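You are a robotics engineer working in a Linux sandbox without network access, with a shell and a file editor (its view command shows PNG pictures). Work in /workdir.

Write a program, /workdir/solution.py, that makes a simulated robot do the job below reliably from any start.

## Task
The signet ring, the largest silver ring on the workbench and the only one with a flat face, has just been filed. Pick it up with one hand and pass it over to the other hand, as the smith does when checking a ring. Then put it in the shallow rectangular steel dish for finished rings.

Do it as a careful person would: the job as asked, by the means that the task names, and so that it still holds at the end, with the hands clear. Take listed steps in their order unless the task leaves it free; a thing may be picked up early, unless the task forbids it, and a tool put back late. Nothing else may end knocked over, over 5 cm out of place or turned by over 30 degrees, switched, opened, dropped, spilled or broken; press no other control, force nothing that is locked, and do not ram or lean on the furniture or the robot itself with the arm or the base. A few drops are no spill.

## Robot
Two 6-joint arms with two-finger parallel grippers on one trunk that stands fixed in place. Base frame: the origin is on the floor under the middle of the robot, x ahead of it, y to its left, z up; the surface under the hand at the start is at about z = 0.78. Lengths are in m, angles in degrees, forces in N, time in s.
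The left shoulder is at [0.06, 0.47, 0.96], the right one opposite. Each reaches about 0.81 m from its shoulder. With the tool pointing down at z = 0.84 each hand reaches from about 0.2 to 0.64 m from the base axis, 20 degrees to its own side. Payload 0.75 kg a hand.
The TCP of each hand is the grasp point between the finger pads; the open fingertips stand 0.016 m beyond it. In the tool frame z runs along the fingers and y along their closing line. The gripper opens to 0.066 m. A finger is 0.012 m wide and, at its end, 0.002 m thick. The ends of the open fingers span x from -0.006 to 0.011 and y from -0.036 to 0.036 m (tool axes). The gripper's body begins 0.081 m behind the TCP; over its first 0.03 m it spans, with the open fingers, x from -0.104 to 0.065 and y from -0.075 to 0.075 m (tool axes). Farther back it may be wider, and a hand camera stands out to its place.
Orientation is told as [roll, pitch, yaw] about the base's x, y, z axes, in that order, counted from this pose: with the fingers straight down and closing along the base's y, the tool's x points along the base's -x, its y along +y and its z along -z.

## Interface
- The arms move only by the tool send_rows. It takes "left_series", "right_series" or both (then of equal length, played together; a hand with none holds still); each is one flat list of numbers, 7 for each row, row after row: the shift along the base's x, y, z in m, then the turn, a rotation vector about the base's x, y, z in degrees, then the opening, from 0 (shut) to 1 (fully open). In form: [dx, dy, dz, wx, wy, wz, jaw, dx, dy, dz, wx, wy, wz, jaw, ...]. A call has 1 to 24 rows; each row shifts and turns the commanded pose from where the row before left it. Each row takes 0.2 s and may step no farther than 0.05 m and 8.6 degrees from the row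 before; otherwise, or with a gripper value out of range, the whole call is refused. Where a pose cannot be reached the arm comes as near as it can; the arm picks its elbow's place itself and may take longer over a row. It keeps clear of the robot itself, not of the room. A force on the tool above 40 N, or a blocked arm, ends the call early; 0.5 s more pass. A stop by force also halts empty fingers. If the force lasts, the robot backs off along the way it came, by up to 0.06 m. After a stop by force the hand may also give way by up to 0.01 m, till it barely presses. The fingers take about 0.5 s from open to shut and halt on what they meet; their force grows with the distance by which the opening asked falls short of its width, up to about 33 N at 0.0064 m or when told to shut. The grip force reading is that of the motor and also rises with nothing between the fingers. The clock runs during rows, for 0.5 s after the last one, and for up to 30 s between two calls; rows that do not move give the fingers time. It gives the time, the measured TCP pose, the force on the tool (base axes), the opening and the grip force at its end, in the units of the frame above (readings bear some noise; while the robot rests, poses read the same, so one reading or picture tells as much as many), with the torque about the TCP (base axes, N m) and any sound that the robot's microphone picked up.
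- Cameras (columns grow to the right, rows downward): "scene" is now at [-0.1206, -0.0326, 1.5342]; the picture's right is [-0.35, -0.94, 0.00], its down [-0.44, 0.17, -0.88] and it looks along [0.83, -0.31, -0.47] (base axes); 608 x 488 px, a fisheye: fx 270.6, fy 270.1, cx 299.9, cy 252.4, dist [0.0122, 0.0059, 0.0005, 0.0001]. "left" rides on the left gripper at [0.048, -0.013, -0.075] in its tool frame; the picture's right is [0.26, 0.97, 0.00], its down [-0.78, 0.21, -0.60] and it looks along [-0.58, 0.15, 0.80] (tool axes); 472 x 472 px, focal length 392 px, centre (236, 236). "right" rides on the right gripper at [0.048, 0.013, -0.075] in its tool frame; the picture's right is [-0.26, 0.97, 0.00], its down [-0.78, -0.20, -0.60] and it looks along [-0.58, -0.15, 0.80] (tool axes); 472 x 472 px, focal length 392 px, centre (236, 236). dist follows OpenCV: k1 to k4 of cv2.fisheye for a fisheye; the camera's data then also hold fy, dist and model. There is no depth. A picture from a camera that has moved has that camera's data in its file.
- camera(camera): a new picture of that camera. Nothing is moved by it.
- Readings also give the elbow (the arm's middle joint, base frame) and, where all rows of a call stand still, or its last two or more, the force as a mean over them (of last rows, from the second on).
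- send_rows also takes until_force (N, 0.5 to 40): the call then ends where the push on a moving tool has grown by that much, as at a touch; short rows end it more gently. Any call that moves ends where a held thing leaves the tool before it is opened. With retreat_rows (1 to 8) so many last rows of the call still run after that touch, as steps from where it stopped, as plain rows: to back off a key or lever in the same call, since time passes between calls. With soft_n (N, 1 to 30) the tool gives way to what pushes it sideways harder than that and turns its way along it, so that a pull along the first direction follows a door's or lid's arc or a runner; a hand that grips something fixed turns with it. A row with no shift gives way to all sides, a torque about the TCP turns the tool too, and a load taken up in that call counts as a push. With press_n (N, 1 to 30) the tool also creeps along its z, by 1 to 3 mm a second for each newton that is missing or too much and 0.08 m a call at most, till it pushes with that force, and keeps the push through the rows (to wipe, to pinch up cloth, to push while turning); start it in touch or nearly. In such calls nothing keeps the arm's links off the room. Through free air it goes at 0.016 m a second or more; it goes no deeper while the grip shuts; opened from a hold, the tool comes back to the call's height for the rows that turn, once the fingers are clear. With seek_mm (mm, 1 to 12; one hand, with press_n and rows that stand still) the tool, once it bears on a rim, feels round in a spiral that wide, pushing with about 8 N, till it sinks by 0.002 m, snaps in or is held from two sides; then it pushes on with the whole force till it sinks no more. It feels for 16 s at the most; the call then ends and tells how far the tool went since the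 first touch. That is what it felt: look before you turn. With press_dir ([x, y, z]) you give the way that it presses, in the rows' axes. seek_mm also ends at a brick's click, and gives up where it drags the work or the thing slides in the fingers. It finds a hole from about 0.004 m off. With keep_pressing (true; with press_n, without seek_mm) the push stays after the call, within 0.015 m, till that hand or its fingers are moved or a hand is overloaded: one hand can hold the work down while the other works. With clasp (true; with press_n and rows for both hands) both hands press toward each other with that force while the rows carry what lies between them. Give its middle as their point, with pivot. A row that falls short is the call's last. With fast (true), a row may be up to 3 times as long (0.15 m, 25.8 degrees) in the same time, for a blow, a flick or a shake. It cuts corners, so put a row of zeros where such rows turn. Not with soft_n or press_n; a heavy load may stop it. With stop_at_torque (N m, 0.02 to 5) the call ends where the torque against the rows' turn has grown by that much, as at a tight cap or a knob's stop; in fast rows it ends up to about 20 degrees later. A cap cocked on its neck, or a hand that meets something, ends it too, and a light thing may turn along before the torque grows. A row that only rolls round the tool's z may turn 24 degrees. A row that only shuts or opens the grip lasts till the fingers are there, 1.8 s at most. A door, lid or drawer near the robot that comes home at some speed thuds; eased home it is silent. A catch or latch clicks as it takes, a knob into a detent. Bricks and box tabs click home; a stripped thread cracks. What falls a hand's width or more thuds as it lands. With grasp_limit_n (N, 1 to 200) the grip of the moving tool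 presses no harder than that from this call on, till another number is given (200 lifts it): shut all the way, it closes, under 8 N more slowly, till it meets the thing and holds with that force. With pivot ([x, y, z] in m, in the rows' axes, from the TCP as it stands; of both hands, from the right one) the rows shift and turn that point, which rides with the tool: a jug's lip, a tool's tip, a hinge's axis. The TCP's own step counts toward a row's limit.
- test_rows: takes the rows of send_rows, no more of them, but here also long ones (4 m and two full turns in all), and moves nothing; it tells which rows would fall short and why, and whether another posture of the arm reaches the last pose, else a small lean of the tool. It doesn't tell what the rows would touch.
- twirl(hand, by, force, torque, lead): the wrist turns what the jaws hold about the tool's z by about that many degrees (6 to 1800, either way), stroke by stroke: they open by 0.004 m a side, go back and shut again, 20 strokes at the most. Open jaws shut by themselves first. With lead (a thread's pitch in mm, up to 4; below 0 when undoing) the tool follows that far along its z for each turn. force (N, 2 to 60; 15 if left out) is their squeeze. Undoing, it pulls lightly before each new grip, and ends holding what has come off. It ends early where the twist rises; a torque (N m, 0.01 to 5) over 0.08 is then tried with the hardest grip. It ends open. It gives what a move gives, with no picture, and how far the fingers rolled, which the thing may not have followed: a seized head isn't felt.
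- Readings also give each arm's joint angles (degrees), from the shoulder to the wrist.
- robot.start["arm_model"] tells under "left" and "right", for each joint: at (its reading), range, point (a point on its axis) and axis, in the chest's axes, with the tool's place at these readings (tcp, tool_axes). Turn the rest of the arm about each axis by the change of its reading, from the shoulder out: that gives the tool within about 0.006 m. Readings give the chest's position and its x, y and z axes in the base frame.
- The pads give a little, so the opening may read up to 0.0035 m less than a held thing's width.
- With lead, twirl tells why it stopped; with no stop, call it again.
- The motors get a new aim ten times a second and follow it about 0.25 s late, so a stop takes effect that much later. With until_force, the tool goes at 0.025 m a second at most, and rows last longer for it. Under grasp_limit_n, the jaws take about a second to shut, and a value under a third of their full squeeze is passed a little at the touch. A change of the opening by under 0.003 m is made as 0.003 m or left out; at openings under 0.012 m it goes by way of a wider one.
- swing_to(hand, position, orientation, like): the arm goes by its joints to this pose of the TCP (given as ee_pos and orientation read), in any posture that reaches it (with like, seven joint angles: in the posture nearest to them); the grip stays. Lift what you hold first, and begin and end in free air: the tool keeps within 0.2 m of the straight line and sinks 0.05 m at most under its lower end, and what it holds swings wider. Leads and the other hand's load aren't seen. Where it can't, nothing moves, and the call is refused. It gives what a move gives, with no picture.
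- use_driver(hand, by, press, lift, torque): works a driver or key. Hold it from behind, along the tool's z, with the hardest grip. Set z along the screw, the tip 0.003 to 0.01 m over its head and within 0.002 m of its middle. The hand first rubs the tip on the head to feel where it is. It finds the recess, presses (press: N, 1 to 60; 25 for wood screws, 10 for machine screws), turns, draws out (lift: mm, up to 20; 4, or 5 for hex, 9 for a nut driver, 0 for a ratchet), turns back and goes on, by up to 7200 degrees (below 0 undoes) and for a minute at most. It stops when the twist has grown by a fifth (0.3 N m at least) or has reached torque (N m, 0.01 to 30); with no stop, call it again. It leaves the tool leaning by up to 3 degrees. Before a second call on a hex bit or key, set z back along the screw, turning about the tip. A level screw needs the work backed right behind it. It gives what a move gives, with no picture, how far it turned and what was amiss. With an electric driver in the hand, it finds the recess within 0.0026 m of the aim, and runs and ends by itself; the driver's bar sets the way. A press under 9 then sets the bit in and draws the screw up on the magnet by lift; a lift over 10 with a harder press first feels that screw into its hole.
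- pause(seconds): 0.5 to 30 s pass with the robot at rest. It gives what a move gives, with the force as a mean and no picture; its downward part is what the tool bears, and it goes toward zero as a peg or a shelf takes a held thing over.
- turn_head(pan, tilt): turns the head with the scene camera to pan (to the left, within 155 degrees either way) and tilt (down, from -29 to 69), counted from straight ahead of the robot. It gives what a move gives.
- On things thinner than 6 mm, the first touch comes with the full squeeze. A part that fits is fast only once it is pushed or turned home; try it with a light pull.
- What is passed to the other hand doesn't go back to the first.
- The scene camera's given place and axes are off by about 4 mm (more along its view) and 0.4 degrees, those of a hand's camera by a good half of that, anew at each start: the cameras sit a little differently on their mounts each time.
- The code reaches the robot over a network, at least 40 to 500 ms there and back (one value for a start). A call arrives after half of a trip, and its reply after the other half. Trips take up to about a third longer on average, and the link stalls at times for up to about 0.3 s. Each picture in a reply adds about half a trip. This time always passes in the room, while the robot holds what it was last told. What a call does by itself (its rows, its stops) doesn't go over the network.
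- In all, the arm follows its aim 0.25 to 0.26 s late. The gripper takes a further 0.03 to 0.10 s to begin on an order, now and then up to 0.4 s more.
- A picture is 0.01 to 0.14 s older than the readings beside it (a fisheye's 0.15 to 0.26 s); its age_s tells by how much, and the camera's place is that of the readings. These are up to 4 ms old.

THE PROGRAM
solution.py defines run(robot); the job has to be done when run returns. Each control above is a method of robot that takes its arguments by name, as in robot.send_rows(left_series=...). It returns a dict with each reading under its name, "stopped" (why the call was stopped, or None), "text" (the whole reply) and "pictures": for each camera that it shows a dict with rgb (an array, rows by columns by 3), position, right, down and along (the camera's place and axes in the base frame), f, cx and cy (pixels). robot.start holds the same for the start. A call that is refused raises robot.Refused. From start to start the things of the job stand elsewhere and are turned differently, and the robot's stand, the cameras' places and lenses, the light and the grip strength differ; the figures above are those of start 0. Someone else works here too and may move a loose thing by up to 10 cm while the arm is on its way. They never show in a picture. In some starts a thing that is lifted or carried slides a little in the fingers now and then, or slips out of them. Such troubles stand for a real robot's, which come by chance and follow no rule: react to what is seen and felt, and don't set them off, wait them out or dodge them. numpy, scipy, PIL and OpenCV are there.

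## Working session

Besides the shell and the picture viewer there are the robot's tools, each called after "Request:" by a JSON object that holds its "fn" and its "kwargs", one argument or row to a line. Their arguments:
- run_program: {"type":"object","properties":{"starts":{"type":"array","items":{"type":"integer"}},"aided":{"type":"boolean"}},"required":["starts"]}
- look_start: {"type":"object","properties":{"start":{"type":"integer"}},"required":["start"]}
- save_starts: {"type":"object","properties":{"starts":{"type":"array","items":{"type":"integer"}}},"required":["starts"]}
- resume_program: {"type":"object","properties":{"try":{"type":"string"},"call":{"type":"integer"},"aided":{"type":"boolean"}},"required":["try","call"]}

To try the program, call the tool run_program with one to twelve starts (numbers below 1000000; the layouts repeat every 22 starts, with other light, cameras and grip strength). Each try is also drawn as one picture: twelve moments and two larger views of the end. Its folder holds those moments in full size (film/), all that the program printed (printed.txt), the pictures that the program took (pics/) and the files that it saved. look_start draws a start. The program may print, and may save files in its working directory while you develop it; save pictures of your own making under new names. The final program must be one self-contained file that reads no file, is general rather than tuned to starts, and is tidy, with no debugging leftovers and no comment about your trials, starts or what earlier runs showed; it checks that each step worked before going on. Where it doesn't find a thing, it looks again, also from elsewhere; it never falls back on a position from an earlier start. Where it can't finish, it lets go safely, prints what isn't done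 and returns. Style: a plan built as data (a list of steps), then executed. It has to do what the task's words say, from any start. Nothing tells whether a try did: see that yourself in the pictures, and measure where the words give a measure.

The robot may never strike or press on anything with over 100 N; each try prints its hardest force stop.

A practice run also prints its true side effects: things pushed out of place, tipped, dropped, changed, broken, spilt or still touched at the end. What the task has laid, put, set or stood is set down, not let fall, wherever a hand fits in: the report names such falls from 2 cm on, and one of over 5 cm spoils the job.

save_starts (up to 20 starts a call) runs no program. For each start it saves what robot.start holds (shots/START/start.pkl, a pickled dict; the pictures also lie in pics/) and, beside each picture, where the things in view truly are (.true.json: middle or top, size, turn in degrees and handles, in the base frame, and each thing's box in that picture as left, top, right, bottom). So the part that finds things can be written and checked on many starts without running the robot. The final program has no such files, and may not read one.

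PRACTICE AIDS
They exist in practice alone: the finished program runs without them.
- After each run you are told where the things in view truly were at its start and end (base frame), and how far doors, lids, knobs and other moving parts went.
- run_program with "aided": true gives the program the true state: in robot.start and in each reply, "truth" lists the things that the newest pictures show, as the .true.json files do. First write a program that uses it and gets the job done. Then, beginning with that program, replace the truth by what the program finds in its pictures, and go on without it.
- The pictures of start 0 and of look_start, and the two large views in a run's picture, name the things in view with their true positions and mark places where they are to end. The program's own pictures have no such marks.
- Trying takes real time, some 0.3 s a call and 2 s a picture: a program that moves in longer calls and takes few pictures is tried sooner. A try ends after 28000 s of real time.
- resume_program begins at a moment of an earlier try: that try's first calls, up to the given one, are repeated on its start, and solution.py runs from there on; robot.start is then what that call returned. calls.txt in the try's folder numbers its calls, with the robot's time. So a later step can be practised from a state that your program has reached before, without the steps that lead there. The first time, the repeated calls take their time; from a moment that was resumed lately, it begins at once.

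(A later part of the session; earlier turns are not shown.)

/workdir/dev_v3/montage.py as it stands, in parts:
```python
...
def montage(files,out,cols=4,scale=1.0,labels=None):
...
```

Request:
{"fn": "run_program", "kwargs": {
  "starts": [114,115,116,110,111,112],
  "aided": false
}}

```text
start 114: the program ran to its end; ended at 206 s after 78 calls; force stops 0; side effects: none; picture: runs/034_start114/film.png
truly, at the start (base frame, m): steel dish middle [0.636, -0.081, 0.789], turned -2.0 degrees; ultrasonic bath plug middle [0.68, 0.838, 0.885], turned 0.0 degrees; white rinse bowl middle [0.675, 0.605, 0.805], turned 90.0 degrees
truly, at the end (base frame, m): polished signet ring middle [0.641, -0.079, 0.79], turned -59.0 degrees; steel dish middle [0.636, -0.081, 0.789], turned -2.0 degrees; white rinse bowl middle [0.675, 0.605, 0.805], turned 90.0 degrees; bench polisher plug middle [0.68, -0.738, 0.885], turned -180.0 degrees; polishing mop middle [0.78, -0.383, 0.888], turned to -0.0 degrees (shut 0.0, open 360.0); bench polisher middle [0.78, -0.52, 0.859], turned 90.0 degrees; bench polisher cord middle [0.707, -0.674, 0.796]; scale middle [0.775, 0.46, 0.789], turned 90.0 degrees
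truly, parts that move: polishing mop turns from 0 (shut) to 360 (open) degrees: -0 at the start, -0 to -0 on the way, -0 at the end; flat-nose pliers handle turns from 0 (shut) to 28 (open) degrees: 0 at the start, 0 to 0 on the way, 0 at the end; tweezers arm turns from 0 (shut) to 4 (open) degrees: 0 at the start, 0 to 0 on the way, 0 at the end
The ring has been passed over and lies in the dish.

start 115: the program ran to its end; ended at 204 s after 90 calls; force stops 0; side effects: none; picture: runs/034_start115/film.png
truly, at the start (base frame, m): polished signet ring middle [0.637, 0.132, 0.786], turned 95.0 degrees; steel dish middle [0.597, -0.061, 0.789], turned 119.0 degrees; square needle file middle [0.761, 0.204, 0.783], turned 88.0 degrees; round needle file middle [0.783, 0.196, 0.783], turned 91.0 degrees; round-nose pliers handle middle [0.786, 0.361, 0.783], turned to 0.0 degrees (shut 0.0, open 28.0)
truly, at the end (base frame, m): polished signet ring middle [0.6, -0.057, 0.79], turned 16.0 degrees; steel dish middle [0.597, -0.061, 0.789], turned 119.0 degrees; bench polisher plug middle [0.63, -0.688, 0.885], turned -180.0 degrees; white rinse bowl middle [0.625, 0.655, 0.805], turned 90.0 degrees; bench polisher cord middle [0.657, -0.624, 0.796]; bench polisher middle [0.73, -0.47, 0.859], turned 90.0 degrees; polishing mop middle [0.73, -0.333, 0.888], turned to -0.0 degrees (shut 0.0, open 360.0); scale middle [0.725, 0.51, 0.789], turned 90.0 degrees
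truly, parts that move: round-nose pliers handle turns from 0 (shut) to 28 (open) degrees: 0 at the start, 0 to 0 on the way, 0 at the end; polishing mop turns from 0 (shut) to 360 (open) degrees: -0 at the start, -0 to -0 on the way, -0 at the end; flat-nose pliers handle turns from 0 (shut) to 28 (open) degrees: 0 at the start, 0 to 0 on the way, 0 at the end; tweezers arm turns from 0 (shut) to 4 (open) degrees: 0 at the start, 0 to 0 on the way, 0 at the end
Could not pick up the ring; going back to 'pick up the ring'.
The ring has been passed over and lies in the dish.

start 116: the program ran to its end; ended at 331 s after 137 calls; force stops 0; side effects: none; picture: runs/034_start116/film.png
truly, at the start (base frame, m): steel dish middle [0.598, -0.243, 0.789], turned 157.0 degrees; ultrasonic bath plug middle [0.63, 0.738, 0.885], turned 0.0 degrees; ultrasonic bath cord middle [0.657, 0.67, 0.796]; white rinse bowl middle [0.625, 0.505, 0.805], turned 90.0 degrees; bath lid middle [0.781, 0.59, 0.908], turned to -0.0 degrees (shut 0.0, open 105.0); ultrasonic bath middle [0.78, 0.59, 0.842], turned 90.0 degrees
truly, at the end (base frame, m): polished signet ring middle [0.598, -0.243, 0.79], turned 126.0 degrees; steel dish middle [0.598, -0.243, 0.789], turned 157.0 degrees; white rinse bowl middle [0.625, 0.505, 0.805], turned 90.0 degrees; polishing mop middle [0.73, -0.483, 0.888], turned to -0.0 degrees (shut 0.0, open 360.0); ultrasonic bath plug middle [0.63, 0.738, 0.885], turned 0.0 degrees; ultrasonic bath cord middle [0.657, 0.67, 0.796]; bench polisher middle [0.73, -0.62, 0.859], turned 90.0 degrees; scale middle [0.725, 0.36, 0.789], turned 90.0 degrees; bath lid middle [0.781, 0.59, 0.908], turned to -0.0 degrees (shut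 0.0, open 105.0); ultrasonic bath middle [0.78, 0.59, 0.842], turned 90.0 degrees; bench polisher cord middle [0.657, -0.774, 0.796]; bench polisher plug middle [0.63, -0.838, 0.885], turned -180.0 degrees; fine emery stick middle [0.796, -0.4, 0.783], turned 91.0 degrees
truly, parts that move: bath lid turns from 0 (shut) to 105 (open) degrees: -0 at the start, -0 to -0 on the way, -0 at the end; scale tare button slides from 0 (shut) to 2 (open) mm: -0 at the start, -0 to -0 on the way, -0 at the end; polishing mop turns from 0 (shut) to 360 (open) degrees: -0 at the start, -0 to -0 on the way, -0 at the end; flat-nose pliers handle turns from 0 (shut) to 28 (open) degrees: 0 at the start, 0 to 0 on the way, 0 at the end; round-nose pliers handle turns from 0 (shut) to 28 (open) degrees: 0 at the start, 0 to 0 on the way, 0 at the end
Could not pick up the ring; going back to 'pick up the ring'.
Could not pick up the ring; going back to 'pick up the ring'.
The ring has been passed over and lies in the dish.

start 110: the program ran to its end; ended at 232 s after 96 calls; force stops 0; side effects: none; picture: runs/034_start110/film.png
truly, at the start (base frame, m): polished signet ring middle [0.434, 0.013, 0.786], turned 43.0 degrees; steel dish middle [0.629, -0.062, 0.789], turned -173.0 degrees
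truly, at the end (base frame, m): polished signet ring middle [0.635, -0.066, 0.79], turned 83.0 degrees; steel dish middle [0.63, -0.064, 0.789], turned -172.0 degrees; white rinse bowl middle [0.625, 0.505, 0.805], turned 90.0 degrees; polishing mop middle [0.73, -0.483, 0.888], turned to -0.0 degrees (shut 0.0, open 360.0); bench polisher middle [0.73, -0.62, 0.859], turned 90.0 degrees; scale middle [0.725, 0.36, 0.789], turned 90.0 degrees; bath lid middle [0.781, 0.59, 0.908], turned to -0.0 degrees (shut 0.0, open 105.0); ultrasonic bath middle [0.78, 0.59, 0.842], turned 90.0 degrees; bench polisher cord middle [0.657, -0.774, 0.796]; fine emery stick middle [0.796, -0.399, 0.783], turned 91.0 degrees
truly, parts that move: bath lid turns from 0 (shut) to 105 (open) degrees: -0 at the start, -0 to -0 on the way, -0 at the end; scale tare button slides from 0 (shut) to 2 (open) mm: -0 at the start, -0 to -0 on the way, -0 at the end; polishing mop turns from 0 (shut) to 360 (open) degrees: -0 at the start, -0 to -0 on the way, -0 at the end; flat-nose pliers handle turns from 0 (shut) to 28 (open) degrees: 0 at the start, 0 to 0 on the way, 0 at the end; round-nose pliers handle turns from 0 (shut) to 28 (open) degrees: 0 at the start, 0 to 0 on the way, 0 at the end
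Could not pick up the ring; going back to 'pick up the ring'.
The ring has been passed over and lies in the dish.

start 111: the program ran to its end; ended at 193 s after 87 calls; force stops 0; side effects: none; picture: runs/034_start111/film.png
truly, at the start (base frame, m): polished signet ring middle [0.641, 0.146, 0.786], turned -83.0 degrees; steel dish middle [0.592, -0.061, 0.789], turned -76.0 degrees
truly, at the end (base frame, m): polished signet ring middle [0.592, -0.062, 0.79], turned 177.0 degrees; steel dish middle [0.593, -0.062, 0.789], turned -76.0 degrees; bench polisher plug middle [0.63, -0.687, 0.885], turned -180.0 degrees; white rinse bowl middle [0.625, 0.655, 0.805], turned 90.0 degrees; bench polisher cord middle [0.657, -0.624, 0.796]; bench polisher middle [0.73, -0.47, 0.859], turned 90.0 degrees; polishing mop middle [0.73, -0.333, 0.888], turned to -0.0 degrees (shut 0.0, open 360.0); scale middle [0.725, 0.51, 0.789], turned 90.0 degrees
truly, parts that move: round-nose pliers handle turns from 0 (shut) to 28 (open) degrees: 0 at the start, 0 to 0 on the way, 0 at the end; polishing mop turns from 0 (shut) to 360 (open) degrees: -0 at the start, -0 to -0 on the way, -0 at the end; flat-nose pliers handle turns from 0 (shut) to 28 (open) degrees: 0 at the start, 0 to 0 on the way, 0 at the end; tweezers arm turns from 0 (shut) to 4 (open) degrees: 0 at the start, 0 to 0 on the way, 0 at the end
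The ring has been passed over and lies in the dish.

start 112: the program ran to its end; ended at 191 s after 84 calls; force stops 0; side effects: none; picture: runs/034_start112/film.png
truly, at the start (base frame, m): steel dish middle [0.607, -0.231, 0.789], turned -13.0 degrees
truly, at the end (base frame, m): polished signet ring middle [0.605, -0.232, 0.79], turned -69.0 degrees; steel dish middle [0.607, -0.231, 0.789], turned -13.0 degrees; white rinse bowl middle [0.625, 0.455, 0.805], turned 90.0 degrees; ultrasonic bath plug middle [0.63, 0.688, 0.885], turned 0.0 degrees; ultrasonic bath cord middle [0.657, 0.62, 0.796]; polishing mop middle [0.73, -0.533, 0.888], turned to -0.0 degrees (shut 0.0, open 360.0); bath lid middle [0.781, 0.54, 0.908], turned to -0.0 degrees (shut 0.0, open 105.0); bench polisher middle [0.73, -0.67, 0.859], turned 90.0 degrees; scale middle [0.725, 0.31, 0.789], turned 90.0 degrees; ultrasonic bath middle [0.78, 0.54, 0.842], turned 90.0 degrees; fine emery stick middle [0.796, -0.45, 0.783], turned 91.0 degrees; pink plastic bowl middle [0.745, -0.235, 0.8], turned 90.0 degrees
truly, parts that move: bath lid turns from 0 (shut) to 105 (open) degrees: -0 at the start, -0 to -0 on the way, -0 at the end; polishing mop turns from 0 (shut) to 360 (open) degrees: -0 at the start, -0 to -0 on the way, -0 at the end; flat-nose pliers handle turns from 0 (shut) to 28 (open) degrees: 0 at the start, 0 to 0 on the way, 0 at the end
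The ring has been passed over and lies in the dish.
```

```bash
cd /workdir; ls runs/034_start116/pics/*.png | xargs -n1 basename | tr '\n' ' '; cat montage.py | head -20
```

```text
000_left.png 000_right.png 000_scene.png 003_left.png 006_right.png 008_scene.png 011_right.png 016_scene.png 019_left.png 024_left.png 028_left.png 035_scene.png 038_left.png 044_left.png 047_left.png 052_left.png 057_left.png 061_left.png 067_left.png 076_scene.png 079_left.png 082_left.png 085_left.png 090_left.png 095_left.png 099_left.png 106_left.png 114_left.png 119_right.png 121_right.png 125_right.png 129_right.png 131_right.png 145_right.png 148_right.png 151_right.png 153_right.png 155_right.png 165_right.png import sys,cv2,numpy as np
def montage(files,out,cols=4,scale=1.0,labels=None):
    ims=[cv2.imread(f) if isinstance(f,str) else f for f in files]
    h=max(i.shape[0] for i in ims);w=max(i.shape[1] for i in ims)
    rows=(len(ims)+cols-1)//cols
    M=np.zeros((rows*h,cols*w,3),np.uint8)
    for k,i in enumerate(ims):
        r,c=divmod(k,cols)
        M[r*h:r*h+i.shape[0],c*w:c*w+i.shape[1]]=i
        l=labels[k] if labels else (files[k][-28:] if isinstance(files[k],str) else str(k))
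        cv2.putText(M,l,(c*w+3,r*h+14),0,0.45,(0,255,255),1)
    if scale!=1: M=cv2.resize(M,None,fx=scale,fy=scale,interpolation=cv2.INTER_AREA if scale<1 else cv2.INTER_CUBIC)
    cv2.imwrite(out,M)
if __name__=='__main__':
    montage(sys.argv[4:],sys.argv[1],int(sys.argv[2]),float(sys.argv[3]))
```

View /workdir/runs/034_start116/film.png

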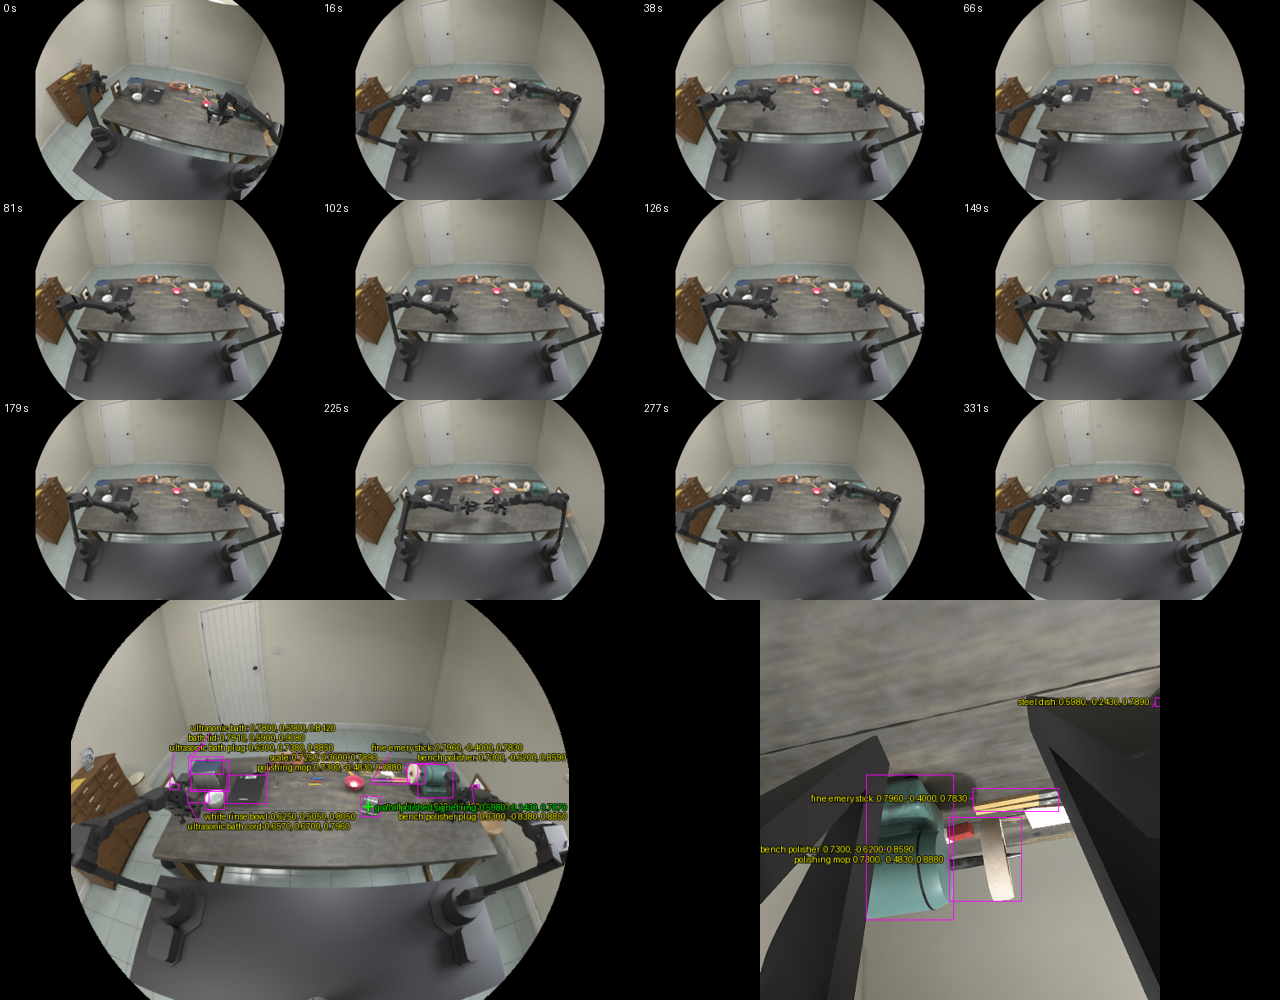

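```bash
cd /workdir && P=runs/034_start116/pics; python montage.py viz/a.png 5 0.5 $P/024_left.png $P/028_left.png $P/052_left.png $P/061_left.png $P/067_left.png $P/079_left.png $P/106_left.png $P/131_right.png $P/145_right.png $P/165_right.png; sed -n 50,66p runs/034_start116/calls.txt | tr '\n' ';'
```

```text
50 119.1 s send_rows;51 120.6 s send_rows;52 121.0 s camera;53 126.0 s send_rows;54 127.5 s send_rows;55 129.2 s send_rows;56 131.3 s send_rows;57 134.0 s send_rows;58 135.3 s pause;59 135.7 s camera;60 139.0 s send_rows;61 140.2 s send_rows;62 140.6 s camera;63 149.4 s send_rows;64 149.7 s camera;65 154.4 s send_rows;66 155.7 s send_rows;
```

View /workdir/viz/a.png

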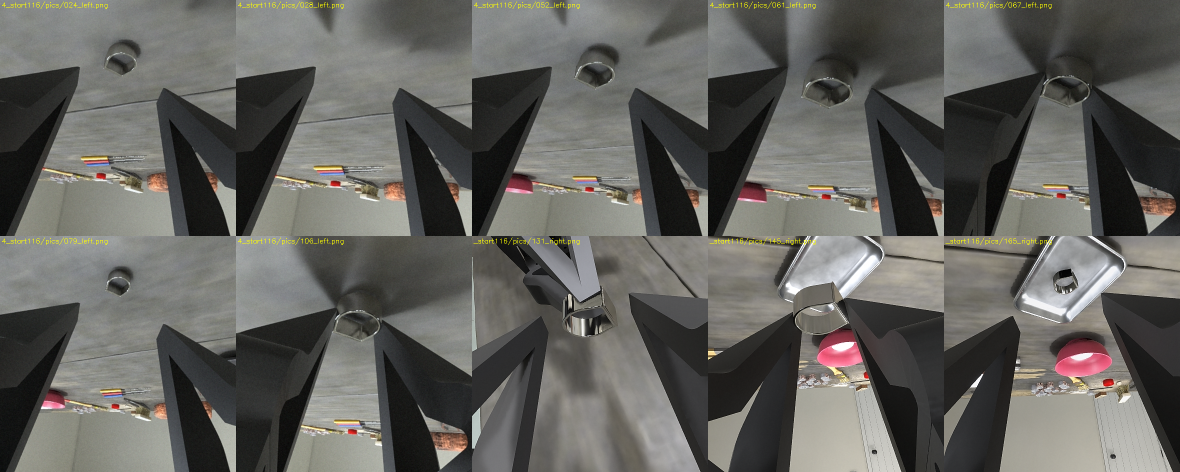

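Request:
{"fn": "run_program", "kwargs": {
  "starts": [113,117,118,119,120,121,122,123],
  "aided": false
}}

```text
start 113: the program ran to its end; ended at 268 s after 99 calls; force stops 0; side effects: none; picture: runs/035_start113/film.png
truly, at the start (base frame, m): steel dish middle [0.594, -0.172, 0.789], turned 30.0 degrees
truly, at the end (base frame, m): polished signet ring middle [0.595, -0.171, 0.79], turned -134.0 degrees; steel dish middle [0.595, -0.171, 0.789], turned 30.0 degrees; white rinse bowl middle [0.625, 0.455, 0.805], turned 90.0 degrees; ultrasonic bath plug middle [0.63, 0.688, 0.885], turned 0.0 degrees; ultrasonic bath cord middle [0.657, 0.62, 0.796]; polishing mop middle [0.73, -0.533, 0.888], turned to -0.0 degrees (shut 0.0, open 360.0); bath lid middle [0.781, 0.54, 0.908], turned to -0.0 degrees (shut 0.0, open 105.0); bench polisher middle [0.73, -0.67, 0.859], turned 90.0 degrees; scale middle [0.725, 0.31, 0.789], turned 90.0 degrees; ultrasonic bath middle [0.78, 0.54, 0.842], turned 90.0 degrees; fine emery stick middle [0.796, -0.45, 0.783], turned 91.0 degrees; pink plastic bowl middle [0.745, -0.235, 0.8], turned 90.0 degrees; borax cake middle [0.745, -0.235, 0.794], turned 90.0 degrees
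truly, parts that move: bath lid turns from 0 (shut) to 105 (open) degrees: -0 at the start, -0 to -0 on the way, -0 at the end; polishing mop turns from 0 (shut) to 360 (open) degrees: -0 at the start, -0 to -0 on the way, -0 at the end; flat-nose pliers handle turns from 0 (shut) to 28 (open) degrees: 0 at the start, 0 to 0 on the way, 0 at the end; round-nose pliers handle turns from 0 (shut) to 28 (open) degrees: 0 at the start, 0 to 0 on the way, 0 at the end
Could not pick up the ring; going back to 'pick up the ring'.
The ring has been passed over and lies in the dish.

start 117: the program ran to its end; ended at 236 s after 88 calls; force stops 0; side effects: none; picture: runs/035_start117/film.png
truly, at the start (base frame, m): polished signet ring middle [0.488, 0.121, 0.786], turned 62.0 degrees; steel dish middle [0.585, -0.03, 0.789], turned -132.0 degrees
truly, at the end (base frame, m): polished signet ring middle [0.59, -0.03, 0.79], turned 40.0 degrees; steel dish middle [0.585, -0.03, 0.789], turned -132.0 degrees; white rinse bowl middle [0.625, 0.455, 0.805], turned 90.0 degrees; ultrasonic bath plug middle [0.63, 0.688, 0.885], turned 0.0 degrees; ultrasonic bath cord middle [0.657, 0.62, 0.796]; polishing mop middle [0.73, -0.533, 0.888], turned to -0.0 degrees (shut 0.0, open 360.0); bath lid middle [0.781, 0.54, 0.908], turned to -0.0 degrees (shut 0.0, open 105.0); bench polisher middle [0.73, -0.67, 0.859], turned 90.0 degrees; scale middle [0.725, 0.31, 0.789], turned 90.0 degrees; ultrasonic bath middle [0.78, 0.54, 0.842], turned 90.0 degrees; fine emery stick middle [0.796, -0.45, 0.783], turned 91.0 degrees; pink plastic bowl middle [0.745, -0.235, 0.8], turned 90.0 degrees; borax cake middle [0.745, -0.235, 0.794], turned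 90.0 degrees
truly, parts that move: bath lid turns from 0 (shut) to 105 (open) degrees: -0 at the start, -0 to -0 on the way, -0 at the end; polishing mop turns from 0 (shut) to 360 (open) degrees: -0 at the start, -0 to -0 on the way, -0 at the end; round-nose pliers handle turns from 0 (shut) to 28 (open) degrees: 0 at the start, 0 to 0 on the way, 0 at the end; flat-nose pliers handle turns from 0 (shut) to 28 (open) degrees: 0 at the start, 0 to 0 on the way, 0 at the end
The ring has been passed over and lies in the dish.

start 118: the program ran to its end; ended at 229 s after 81 calls; force stops 0; side effects: none; picture: runs/035_start118/film.png
truly, at the start (base frame, m): steel dish middle [0.607, -0.175, 0.789], turned -109.0 degrees; ultrasonic bath plug middle [0.63, 0.788, 0.885], turned 0.0 degrees; ultrasonic bath cord middle [0.657, 0.72, 0.796]; white rinse bowl middle [0.625, 0.555, 0.805], turned 90.0 degrees; bath lid middle [0.781, 0.64, 0.908], turned to -0.0 degrees (shut 0.0, open 105.0); ultrasonic bath middle [0.78, 0.64, 0.842], turned 90.0 degrees
truly, at the end (base frame, m): polished signet ring middle [0.61, -0.174, 0.79], turned 26.0 degrees; steel dish middle [0.607, -0.175, 0.789], turned -109.0 degrees; white rinse bowl middle [0.625, 0.555, 0.805], turned 90.0 degrees; polishing mop middle [0.73, -0.433, 0.888], turned to -0.0 degrees (shut 0.0, open 360.0); bench polisher middle [0.73, -0.57, 0.859], turned 90.0 degrees; scale middle [0.725, 0.41, 0.789], turned 90.0 degrees; bench polisher plug middle [0.63, -0.788, 0.885], turned -180.0 degrees; bench polisher cord middle [0.657, -0.724, 0.796]; bath lid middle [0.781, 0.64, 0.908], turned to -0.0 degrees (shut 0.0, open 105.0); ultrasonic bath middle [0.78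, 0.64, 0.842], turned 90.0 degrees
truly, parts that move: bath lid turns from 0 (shut) to 105 (open) degrees: -0 at the start, -0 to -0 on the way, -0 at the end; scale tare button slides from 0 (shut) to 2 (open) mm: -0 at the start, -0 to -0 on the way, -0 at the end; polishing mop turns from 0 (shut) to 360 (open) degrees: -0 at the start, -0 to -0 on the way, -0 at the end; flat-nose pliers handle turns from 0 (shut) to 28 (open) degrees: 0 at the start, 0 to 0 on the way, 0 at the end
The ring has been passed over and lies in the dish.

start 119: the program ran to its end; ended at 216 s after 77 calls; force stops 0; side effects: none; picture: runs/035_start119/film.png
truly, at the start (base frame, m): polished signet ring middle [0.529, 0.1, 0.786], turned -97.0 degrees; steel dish middle [0.587, -0.205, 0.789], turned 21.0 degrees
truly, at the end (base frame, m): polished signet ring middle [0.594, -0.2, 0.79], turned -172.0 degrees; steel dish middle [0.587, -0.205, 0.789], turned 21.0 degrees; white rinse bowl middle [0.625, 0.455, 0.805], turned 90.0 degrees; ultrasonic bath plug middle [0.63, 0.688, 0.885], turned 0.0 degrees; ultrasonic bath cord middle [0.656, 0.621, 0.796]; polishing mop middle [0.73, -0.533, 0.888], turned to -0.0 degrees (shut 0.0, open 360.0); bath lid middle [0.781, 0.54, 0.908], turned to -0.0 degrees (shut 0.0, open 105.0); bench polisher middle [0.73, -0.67, 0.859], turned 90.0 degrees; scale middle [0.725, 0.31, 0.789], turned 90.0 degrees; ultrasonic bath middle [0.78, 0.54, 0.842], turned 90.0 degrees; fine emery stick middle [0.796, -0.449, 0.783], turned 91.0 degrees; pink plastic bowl middle [0.745, -0.235, 0.8], turned 90.0 degrees; borax cake middle [0.745, -0.235, 0.794], turned 90.0 degrees
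truly, parts that move: bath lid turns from 0 (shut) to 105 (open) degrees: -0 at the start, -0 to -0 on the way, -0 at the end; polishing mop turns from 0 (shut) to 360 (open) degrees: -0 at the start, -0 to -0 on the way, -0 at the end; scale tare button slides from 0 (shut) to 2 (open) mm: -0 at the start, -0 to -0 on the way, -0 at the end; flat-nose pliers handle turns from 0 (shut) to 28 (open) degrees: 0 at the start, 0 to 0 on the way, 0 at the end; tweezers arm turns from 0 (shut) to 4 (open) degrees: 0 at the start, 0 to 0 on the way, 0 at the end
The ring has been passed over and lies in the dish.

start 120: the program ran to its end; ended at 239 s after 99 calls; force stops 0; side effects: none; picture: runs/035_start120/film.png
truly, at the start (base frame, m): polished signet ring middle [0.454, -0.071, 0.786], turned -134.0 degrees; steel dish middle [0.606, -0.109, 0.789], turned 173.0 degrees; pink plastic bowl middle [0.745, -0.235, 0.8], turned 90.0 degrees; borax cake middle [0.745, -0.235, 0.794], turned 90.0 degrees
truly, at the end (base frame, m): polished signet ring middle [0.612, -0.11, 0.79], turned -155.0 degrees; steel dish middle [0.606, -0.109, 0.789], turned 173.0 degrees; white rinse bowl middle [0.625, 0.455, 0.805], turned 90.0 degrees; ultrasonic bath plug middle [0.63, 0.688, 0.885], turned 0.0 degrees; ultrasonic bath cord middle [0.657, 0.62, 0.796]; polishing mop middle [0.73, -0.533, 0.888], turned to -0.0 degrees (shut 0.0, open 360.0); bath lid middle [0.781, 0.54, 0.908], turned to -0.0 degrees (shut 0.0, open 105.0); bench polisher middle [0.73, -0.67, 0.859], turned 90.0 degrees; scale middle [0.725, 0.31, 0.789], turned 90.0 degrees; ultrasonic bath middle [0.78, 0.54, 0.842], turned 90.0 degrees; fine emery stick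 middle [0.796, -0.45, 0.783], turned 91.0 degrees
truly, parts that move: bath lid turns from 0 (shut) to 105 (open) degrees: -0 at the start, -0 to -0 on the way, -0 at the end; polishing mop turns from 0 (shut) to 360 (open) degrees: -0 at the start, -0 to -0 on the way, -0 at the end; flat-nose pliers handle turns from 0 (shut) to 28 (open) degrees: 0 at the start, 0 to 0 on the way, 0 at the end
Could not pick up the ring; going back to 'pick up the ring'.
The ring has been passed over and lies in the dish.

start 121: the program ran to its end; ended at 222 s after 84 calls; force stops 0; side effects: none; picture: runs/035_start121/film.png
truly, at the start (base frame, m): steel dish middle [0.664, -0.094, 0.789], turned 156.0 degrees
truly, at the end (base frame, m): polished signet ring middle [0.665, -0.095, 0.79], turned 29.0 degrees; steel dish middle [0.664, -0.095, 0.789], turned 156.0 degrees; white rinse bowl middle [0.625, 0.455, 0.805], turned 90.0 degrees; ultrasonic bath plug middle [0.63, 0.688, 0.885], turned 0.0 degrees; ultrasonic bath cord middle [0.657, 0.62, 0.796]; polishing mop middle [0.73, -0.533, 0.888], turned to -0.0 degrees (shut 0.0, open 360.0); bath lid middle [0.781, 0.54, 0.908], turned to -0.0 degrees (shut 0.0, open 105.0); bench polisher middle [0.73, -0.67, 0.859], turned 90.0 degrees; scale middle [0.725, 0.31, 0.789], turned 90.0 degrees; ultrasonic bath middle [0.78, 0.54, 0.842], turned 90.0 degrees; fine emery stick middle [0.796, -0.45, 0.783], turned 91.0 degrees; pink plastic bowl middle [0.745, -0.235, 0.8], turned 90.0 degrees
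truly, parts that move: bath lid turns from 0 (shut) to 105 (open) degrees: -0 at the start, -0 to -0 on the way, -0 at the end; polishing mop turns from 0 (shut) to 360 (open) degrees: -0 at the start, -0 to -0 on the way, -0 at the end; flat-nose pliers handle turns from 0 (shut) to 28 (open) degrees: 0 at the start, 0 to 0 on the way, 0 at the end; round-nose pliers handle turns from 0 (shut) to 28 (open) degrees: 0 at the start, 0 to 0 on the way, 0 at the end
The ring has been passed over and lies in the dish.

start 122: the program ran to its end; ended at 230 s after 81 calls; force stops 0; side effects: none; picture: runs/035_start122/film.png
truly, at the start (base frame, m): polished signet ring middle [0.521, 0.066, 0.786], turned 19.0 degrees; steel dish middle [0.611, -0.202, 0.789], turned -118.0 degrees; white rinse bowl middle [0.625, 0.405, 0.805], turned 90.0 degrees
truly, at the end (base frame, m): polished signet ring middle [0.612, -0.206, 0.79], turned 46.0 degrees; steel dish middle [0.614, -0.205, 0.789], turned -118.0 degrees; ultrasonic bath plug middle [0.63, 0.638, 0.885], turned 0.0 degrees; white rinse bowl middle [0.625, 0.405, 0.805], turned 90.0 degrees; ultrasonic bath cord middle [0.657, 0.57, 0.796]; polishing mop middle [0.73, -0.583, 0.888], turned to -0.0 degrees (shut 0.0, open 360.0); bath lid middle [0.781, 0.49, 0.908], turned to -0.0 degrees (shut 0.0, open 105.0); ultrasonic bath middle [0.78, 0.49, 0.842], turned 90.0 degrees; scale middle [0.725, 0.26, 0.789], turned 90.0 degrees; bench polisher middle [0.73, -0.72, 0.859], turned 90.0 degrees; pink plastic bowl middle [0.745, -0.285, 0.8], turned 90.0 degrees; fine emery stick middle [0.796, -0.5, 0.783], turned 91.0 degrees
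truly, parts that move: bath lid turns from 0 (shut) to 105 (open) degrees: -0 at the start, -0 to -0 on the way, -0 at the end; polishing mop turns from 0 (shut) to 360 (open) degrees: -0 at the start, -0 to -0 on the way, -0 at the end; flat-nose pliers handle turns from 0 (shut) to 28 (open) degrees: 0 at the start, 0 to 0 on the way, 0 at the end; round-nose pliers handle turns from 0 (shut) to 28 (open) degrees: 0 at the start, 0 to 0 on the way, 0 at the end
The ring has been passed over and lies in the dish.

start 123: the program ran to its end; ended at 237 s after 82 calls; force stops 0; side effects: none; picture: runs/035_start123/film.png
truly, at the start (base frame, m): steel dish middle [0.596, -0.012, 0.789], turned -113.0 degrees; ultrasonic bath plug middle [0.63, 0.738, 0.885], turned 0.0 degrees
truly, at the end (base frame, m): polished signet ring middle [0.598, -0.011, 0.79], turned 110.0 degrees; steel dish middle [0.596, -0.012, 0.789], turned -113.0 degrees; white rinse bowl middle [0.625, 0.505, 0.805], turned 90.0 degrees; polishing mop middle [0.73, -0.483, 0.888], turned to -0.0 degrees (shut 0.0, open 360.0); ultrasonic bath cord middle [0.656, 0.671, 0.796]; bench polisher middle [0.73, -0.62, 0.859], turned 90.0 degrees; scale middle [0.725, 0.36, 0.789], turned 90.0 degrees; bath lid middle [0.781, 0.59, 0.908], turned to -0.0 degrees (shut 0.0, open 105.0); ultrasonic bath middle [0.78, 0.59, 0.842], turned 90.0 degrees; bench polisher cord middle [0.657, -0.774, 0.796]; fine emery stick middle [0.796, -0.399, 0.783], turned 91.0 degrees
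truly, parts that move: bath lid turns from 0 (shut) to 105 (open) degrees: -0 at the start, -0 to -0 on the way, -0 at the end; scale tare button slides from 0 (shut) to 2 (open) mm: -0 at the start, -0 to -0 on the way, -0 at the end; polishing mop turns from 0 (shut) to 360 (open) degrees: -0 at the start, -0 to -0 on the way, -0 at the end; round-nose pliers handle turns from 0 (shut) to 28 (open) degrees: 0 at the start, 0 to 0 on the way, 0 at the end; tweezers arm turns from 0 (shut) to 4 (open) degrees: 0 at the start, 0 to 0 on the way, 0 at the end; flat-nose pliers handle turns from 0 (shut) to 28 (open) degrees: 0 at the start, 0 to 0 on the way, 0 at the end
The ring has been passed over and lies in the dish.
```

```bash
cd /workdir && cmp solution.py final_a.py && echo same
```

```text
same
```

Request:
{"fn": "run_program", "kwargs": {
  "starts": [124,125,126,127,128,129,130,131],
  "aided": false
}}

```text
start 124: the program ran to its end; ended at 251 s after 93 calls; force stops 0; side effects: none; picture: runs/036_start124/film.png
truly, at the start (base frame, m): polished signet ring middle [0.577, 0.125, 0.786], turned -147.0 degrees; steel dish middle [0.599, -0.07, 0.789], turned -5.0 degrees; pink plastic bowl middle [0.745, -0.135, 0.8], turned 90.0 degrees; borax cake middle [0.745, -0.135, 0.794], turned 90.0 degrees; polishing mop middle [0.73, -0.433, 0.888], turned to -0.0 degrees (shut 0.0, open 360.0)
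truly, at the end (base frame, m): polished signet ring middle [0.599, -0.07, 0.79], turned -127.0 degrees; steel dish middle [0.598, -0.069, 0.789], turned -5.0 degrees; white rinse bowl middle [0.625, 0.555, 0.805], turned 90.0 degrees; polishing mop middle [0.73, -0.433, 0.888], turned to -0.0 degrees (shut 0.0, open 360.0); bench polisher middle [0.73, -0.57, 0.859], turned 90.0 degrees; scale middle [0.725, 0.41, 0.789], turned 90.0 degrees; bench polisher cord middle [0.657, -0.724, 0.796]; bath lid middle [0.781, 0.64, 0.908], turned to -0.0 degrees (shut 0.0, open 105.0); ultrasonic bath middle [0.78, 0.64, 0.842], turned 90.0 degrees
truly, parts that move: polishing mop turns from 0 (shut) to 360 (open) degrees: -0 at the start, -0 to -0 on the way, -0 at the end; bath lid turns from 0 (shut) to 105 (open) degrees: -0 at the start, -0 to -0 on the way, -0 at the end; scale tare button slides from 0 (shut) to 2 (open) mm: -0 at the start, -0 to -0 on the way, -0 at the end; flat-nose pliers handle turns from 0 (shut) to 28 (open) degrees: 0 at the start, 0 to 0 on the way, 0 at the end; tweezers arm turns from 0 (shut) to 4 (open) degrees: 0 at the start, 0 to 0 on the way, 0 at the end; round-nose pliers handle turns from 0 (shut) to 28 (open) degrees: 0 at the start, 0 to 0 on the way, 0 at the end
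Could not pick up the ring; going back to 'pick up the ring'.
The ring has been passed over and lies in the dish.

start 125: the program ran to its end; ended at 240 s after 90 calls; force stops 0; side effects: none; picture: runs/036_start125/film.png
truly, at the start (base frame, m): polished signet ring middle [0.544, 0.012, 0.786], turned -28.0 degrees; steel dish middle [0.596, -0.137, 0.789], turned 97.0 degrees
truly, at the end (base frame, m): polished signet ring middle [0.595, -0.134, 0.79], turned 122.0 degrees; steel dish middle [0.596, -0.137, 0.789], turned 96.0 degrees; white rinse bowl middle [0.625, 0.455, 0.805], turned 90.0 degrees; ultrasonic bath plug middle [0.63, 0.688, 0.885], turned 0.0 degrees; ultrasonic bath cord middle [0.656, 0.621, 0.796]; polishing mop middle [0.73, -0.533, 0.888], turned to -0.0 degrees (shut 0.0, open 360.0); bath lid middle [0.781, 0.54, 0.908], turned to -0.0 degrees (shut 0.0, open 105.0); bench polisher middle [0.73, -0.67, 0.859], turned 90.0 degrees; scale middle [0.725, 0.31, 0.789], turned 90.0 degrees; ultrasonic bath middle [0.78, 0.54, 0.842], turned 90.0 degrees; fine emery stick middle [0.796, -0.449, 0.783], turned 91.0 degrees
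truly, parts that move: bath lid turns from 0 (shut) to 105 (open) degrees: -0 at the start, -0 to -0 on the way, -0 at the end; polishing mop turns from 0 (shut) to 360 (open) degrees: -0 at the start, -0 to -0 on the way, -0 at the end; flat-nose pliers handle turns from 0 (shut) to 28 (open) degrees: 0 at the start, 0 to 0 on the way, 0 at the end; scale tare button slides from 0 (shut) to 2 (open) mm: -0 at the start, -0 to -0 on the way, -0 at the end; tweezers arm turns from 0 (shut) to 4 (open) degrees: 0 at the start, 0 to 0 on the way, 0 at the end
The ring has been passed over and lies in the dish.

start 126: the program ran to its end; ended at 303 s after 113 calls; force stops 0; side effects: none; picture: runs/036_start126/film.png
truly, at the start (base frame, m): polished signet ring middle [0.679, 0.117, 0.786], turned -155.0 degrees; steel dish middle [0.613, -0.117, 0.789], turned -77.0 degrees
truly, at the end (base frame, m): polished signet ring middle [0.614, -0.115, 0.79], turned -132.0 degrees; steel dish middle [0.613, -0.117, 0.789], turned -77.0 degrees; white rinse bowl middle [0.625, 0.555, 0.805], turned 90.0 degrees; polishing mop middle [0.73, -0.433, 0.888], turned to -0.0 degrees (shut 0.0, open 360.0); bench polisher middle [0.73, -0.57, 0.859], turned 90.0 degrees; scale middle [0.725, 0.41, 0.789], turned 90.0 degrees; bench polisher cord middle [0.657, -0.724, 0.796]; bath lid middle [0.781, 0.64, 0.908], turned to -0.0 degrees (shut 0.0, open 105.0); ultrasonic bath middle [0.78, 0.64, 0.842], turned 90.0 degrees
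truly, parts that move: bath lid turns from 0 (shut) to 105 (open) degrees: -0 at the start, -0 to -0 on the way, -0 at the end; scale tare button slides from 0 (shut) to 2 (open) mm: -0 at the start, -0 to -0 on the way, -0 at the end; polishing mop turns from 0 (shut) to 360 (open) degrees: -0 at the start, -0 to -0 on the way, -0 at the end; flat-nose pliers handle turns from 0 (shut) to 28 (open) degrees: 0 at the start, 0 to 0 on the way, 0 at the end; tweezers arm turns from 0 (shut) to 4 (open) degrees: 0 at the start, 0 to 0 on the way, 0 at the end
Could not pick up the ring; going back to 'pick up the ring'.
The ring has been passed over and lies in the dish.

start 127: the program ran to its end; ended at 271 s after 91 calls; force stops 0; side effects: none; picture: runs/036_start127/film.png
truly, at the start (base frame, m): steel dish middle [0.59, -0.028, 0.789], turned 96.0 degrees; square needle file middle [0.761, 0.204, 0.783], turned 88.0 degrees; round-nose pliers handle middle [0.786, 0.361, 0.783], turned to 0.0 degrees (shut 0.0, open 28.0); round needle file middle [0.783, 0.196, 0.783], turned 91.0 degrees; round-nose pliers middle [0.779, 0.373, 0.784], turned -174.0 degrees; scale middle [0.725, 0.51, 0.789], turned 90.0 degrees
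truly, at the end (base frame, m): polished signet ring middle [0.597, -0.024, 0.79], turned -149.0 degrees; steel dish middle [0.59, -0.028, 0.789], turned 96.0 degrees; bench polisher plug middle [0.63, -0.688, 0.885], turned -180.0 degrees; white rinse bowl middle [0.625, 0.655, 0.805], turned 90.0 degrees; bench polisher cord middle [0.657, -0.624, 0.796]; bench polisher middle [0.73, -0.47, 0.859], turned 90.0 degrees; scale middle [0.725, 0.51, 0.789], turned 90.0 degrees; polishing mop middle [0.73, -0.333, 0.888], turned to -0.0 degrees (shut 0.0, open 360.0)
truly, parts that move: round-nose pliers handle turns from 0 (shut) to 28 (open) degrees: 0 at the start, 0 to 0 on the way, 0 at the end; polishing mop turns from 0 (shut) to 360 (open) degrees: -0 at the start, -0 to -0 on the way, -0 at the end; flat-nose pliers handle turns from 0 (shut) to 28 (open) degrees: 0 at the start, 0 to 0 on the way, 0 at the end; tweezers arm turns from 0 (shut) to 4 (open) degrees: 0 at the start, 0 to 0 on the way, 0 at the end
Could not pick up the ring; going back to 'pick up the ring'.
The ring has been passed over and lies in the dish.

start 128: the program ran to its end; ended at 208 s after 79 calls; force stops 0; side effects: none; picture: runs/036_start128/film.png
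truly, at the start (base frame, m): polished signet ring middle [0.654, 0.113, 0.786], turned 39.0 degrees; steel dish middle [0.596, -0.083, 0.789], turned 35.0 degrees
truly, at the end (base frame, m): polished signet ring middle [0.593, -0.081, 0.79], turned 36.0 degrees; steel dish middle [0.592, -0.081, 0.789], turned 35.0 degrees; white rinse bowl middle [0.625, 0.555, 0.805], turned 90.0 degrees; polishing mop middle [0.73, -0.433, 0.888], turned to -0.0 degrees (shut 0.0, open 360.0); bench polisher middle [0.73, -0.57, 0.859], turned 90.0 degrees; scale middle [0.725, 0.41, 0.789], turned 90.0 degrees; bench polisher cord middle [0.657, -0.724, 0.796]; bath lid middle [0.781, 0.64, 0.908], turned to -0.0 degrees (shut 0.0, open 105.0); ultrasonic bath middle [0.78, 0.64, 0.842], turned 90.0 degrees
truly, parts that move: scale tare button slides from 0 (shut) to 2 (open) mm: -0 at the start, -0 to -0 on the way, -0 at the end; bath lid turns from 0 (shut) to 105 (open) degrees: -0 at the start, -0 to -0 on the way, -0 at the end; polishing mop turns from 0 (shut) to 360 (open) degrees: -0 at the start, -0 to -0 on the way, -0 at the end; flat-nose pliers handle turns from 0 (shut) to 28 (open) degrees: 0 at the start, 0 to 0 on the way, 0 at the end; tweezers arm turns from 0 (shut) to 4 (open) degrees: 0 at the start, 0 to 0 on the way, 0 at the end
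The ring has been passed over and lies in the dish.

start 129: the program ran to its end; ended at 265 s after 100 calls; force stops 0; side effects: none; picture: runs/036_start129/film.png
truly, at the start (base frame, m): polished signet ring middle [0.548, -0.001, 0.786], turned 72.0 degrees; steel dish middle [0.625, -0.088, 0.789], turned -2.0 degrees
truly, at the end (base frame, m): polished signet ring middle [0.625, -0.086, 0.79], turned 0.0 degrees; steel dish middle [0.624, -0.087, 0.789], turned -2.0 degrees; white rinse bowl middle [0.625, 0.505, 0.805], turned 90.0 degrees; polishing mop middle [0.73, -0.483, 0.888], turned to -0.0 degrees (shut 0.0, open 360.0); bench polisher middle [0.73, -0.62, 0.859], turned 90.0 degrees; scale middle [0.725, 0.36, 0.789], turned 90.0 degrees; bath lid middle [0.781, 0.59, 0.908], turned to -0.0 degrees (shut 0.0, open 105.0); ultrasonic bath middle [0.78, 0.59, 0.842], turned 90.0 degrees; bench polisher cord middle [0.657, -0.774, 0.796]; fine emery stick middle [0.796, -0.4, 0.783], turned 91.0 degrees
truly, parts that move: bath lid turns from 0 (shut) to 105 (open) degrees: -0 at the start, -0 to -0 on the way, -0 at the end; scale tare button slides from 0 (shut) to 2 (open) mm: -0 at the start, -0 to -0 on the way, -0 at the end; polishing mop turns from 0 (shut) to 360 (open) degrees: -0 at the start, -0 to -0 on the way, -0 at the end; flat-nose pliers handle turns from 0 (shut) to 28 (open) degrees: 0 at the start, 0 to 0 on the way, 0 at the end
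Could not pick up the ring; going back to 'pick up the ring'.
The ring has been passed over and lies in the dish.

start 130: the program ran to its end; ended at 242 s after 88 calls; force stops 0; side effects: none; picture: runs/036_start130/film.png
truly, at the start (base frame, m): polished signet ring middle [0.511, -0.01, 0.786], turned -52.0 degrees; steel dish middle [0.647, -0.109, 0.789], turned 91.0 degrees
truly, at the end (base frame, m): polished signet ring middle [0.651, -0.107, 0.79], turned 123.0 degrees; steel dish middle [0.646, -0.108, 0.789], turned 91.0 degrees; white rinse bowl middle [0.625, 0.405, 0.805], turned 90.0 degrees; ultrasonic bath plug middle [0.63, 0.638, 0.885], turned 0.0 degrees; ultrasonic bath cord middle [0.657, 0.571, 0.796]; polishing mop middle [0.73, -0.583, 0.888], turned to -0.0 degrees (shut 0.0, open 360.0); bath lid middle [0.781, 0.49, 0.908], turned to -0.0 degrees (shut 0.0, open 105.0); ultrasonic bath middle [0.78, 0.49, 0.842], turned 90.0 degrees; pink plastic bowl middle [0.745, -0.285, 0.8], turned 90.0 degrees; borax cake middle [0.745, -0.285, 0.794], turned 90.0 degrees; bench polisher middle [0.73, -0.72, 0.859], turned 90.0 degrees; scale middle [0.725, 0.26, 0.789], turned 90.0 degrees; fine emery stick middle [0.796, -0.499, 0.783], turned 91.0 degrees
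truly, parts that move: bath lid turns from 0 (shut) to 105 (open) degrees: -0 at the start, -0 to -0 on the way, -0 at the end; polishing mop turns from 0 (shut) to 360 (open) degrees: -0 at the start, -0 to -0 on the way, -0 at the end; flat-nose pliers handle turns from 0 (shut) to 28 (open) degrees: 0 at the start, 0 to 0 on the way, 0 at the end; tweezers arm turns from 0 (shut) to 4 (open) degrees: 0 at the start, 0 to 0 on the way, 0 at the end; round-nose pliers handle turns from 0 (shut) to 28 (open) degrees: 0 at the start, 0 to 0 on the way, 0 at the end
The ring has been passed over and lies in the dish.

start 131: the program ran to its end; ended at 216 s after 85 calls; force stops 0; side effects: none; picture: runs/036_start131/film.png
truly, at the start (base frame, m): polished signet ring middle [0.523, 0.044, 0.786], turned 30.0 degrees; steel dish middle [0.67, -0.091, 0.789], turned -156.0 degrees
truly, at the end (base frame, m): polished signet ring middle [0.674, -0.092, 0.79], turned 31.0 degrees; steel dish middle [0.67, -0.091, 0.789], turned -156.0 degrees; white rinse bowl middle [0.625, 0.455, 0.805], turned 90.0 degrees; ultrasonic bath plug middle [0.63, 0.688, 0.885], turned 0.0 degrees; ultrasonic bath cord middle [0.657, 0.62, 0.796]; polishing mop middle [0.73, -0.533, 0.888], turned to -0.0 degrees (shut 0.0, open 360.0); bath lid middle [0.781, 0.54, 0.908], turned to -0.0 degrees (shut 0.0, open 105.0); bench polisher middle [0.73, -0.67, 0.859], turned 90.0 degrees; scale middle [0.725, 0.31, 0.789], turned 90.0 degrees; ultrasonic bath middle [0.78, 0.54, 0.842], turned 90.0 degrees; fine emery stick middle [0.796, -0.45, 0.783], turned 91.0 degrees; pink plastic bowl middle [0.745, -0.235, 0.8], turned 90.0 degrees
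truly, parts that move: bath lid turns from 0 (shut) to 105 (open) degrees: -0 at the start, -0 to -0 on the way, -0 at the end; polishing mop turns from 0 (shut) to 360 (open) degrees: -0 at the start, -0 to -0 on the way, -0 at the end; flat-nose pliers handle turns from 0 (shut) to 28 (open) degrees: 0 at the start, 0 to 0 on the way, 0 at the end; tweezers arm turns from 0 (shut) to 4 (open) degrees: 0 at the start, 0 to 0 on the way, 0 at the end; round-nose pliers handle turns from 0 (shut) to 28 (open) degrees: 0 at the start, 0 to 0 on the way, 0 at the end
The ring has been passed over and lies in the dish.
```

```bash
cd /workdir; cat > dev/g8.py <<'E'
import glob,os,cv2,numpy as np
from montage import montage
A=[];LA=[];B=[];LB=[]
for d in sorted(glob.glob('runs/03[456]_*'),key=lambda d:d[-3:]):
    P=[(int(os.path.basename(f)[:3]),os.path.basename(f)[4:-4],f) for f in sorted(glob.glob(d+'/pics/*.png'))][3:]
    last=max(i for i,p in enumerate(P) if p[1]=='left');R=P[last+1:]
    k=next(i for i in range(len(R)-1) if R[i+1][0]-R[i][0]>=9)
    for p in R[k:k+2]: A.append(cv2.imread(p[2])[30:290,100:380]);LA.append(f'{d[-3:]} #{p[0]}')
    S=[i for i,p in enumerate(P) if p[1]=='scene'][2:]
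    for i in S:
        if P[i-1][1]=='left':
            for p in P[i-2:i]: B.append(cv2.resize(cv2.imread(p[2]),(472,472))[:300,60:420]);LB.append(f'{d[-3:]} #{p[0]}')
montage(A,'viz/a.png',8,0.55,LA);montage(B,'viz/b.png',6,0.55,LB);print(len(A),len(B))
E
python dev/g8.py
```

```text
44 20
```

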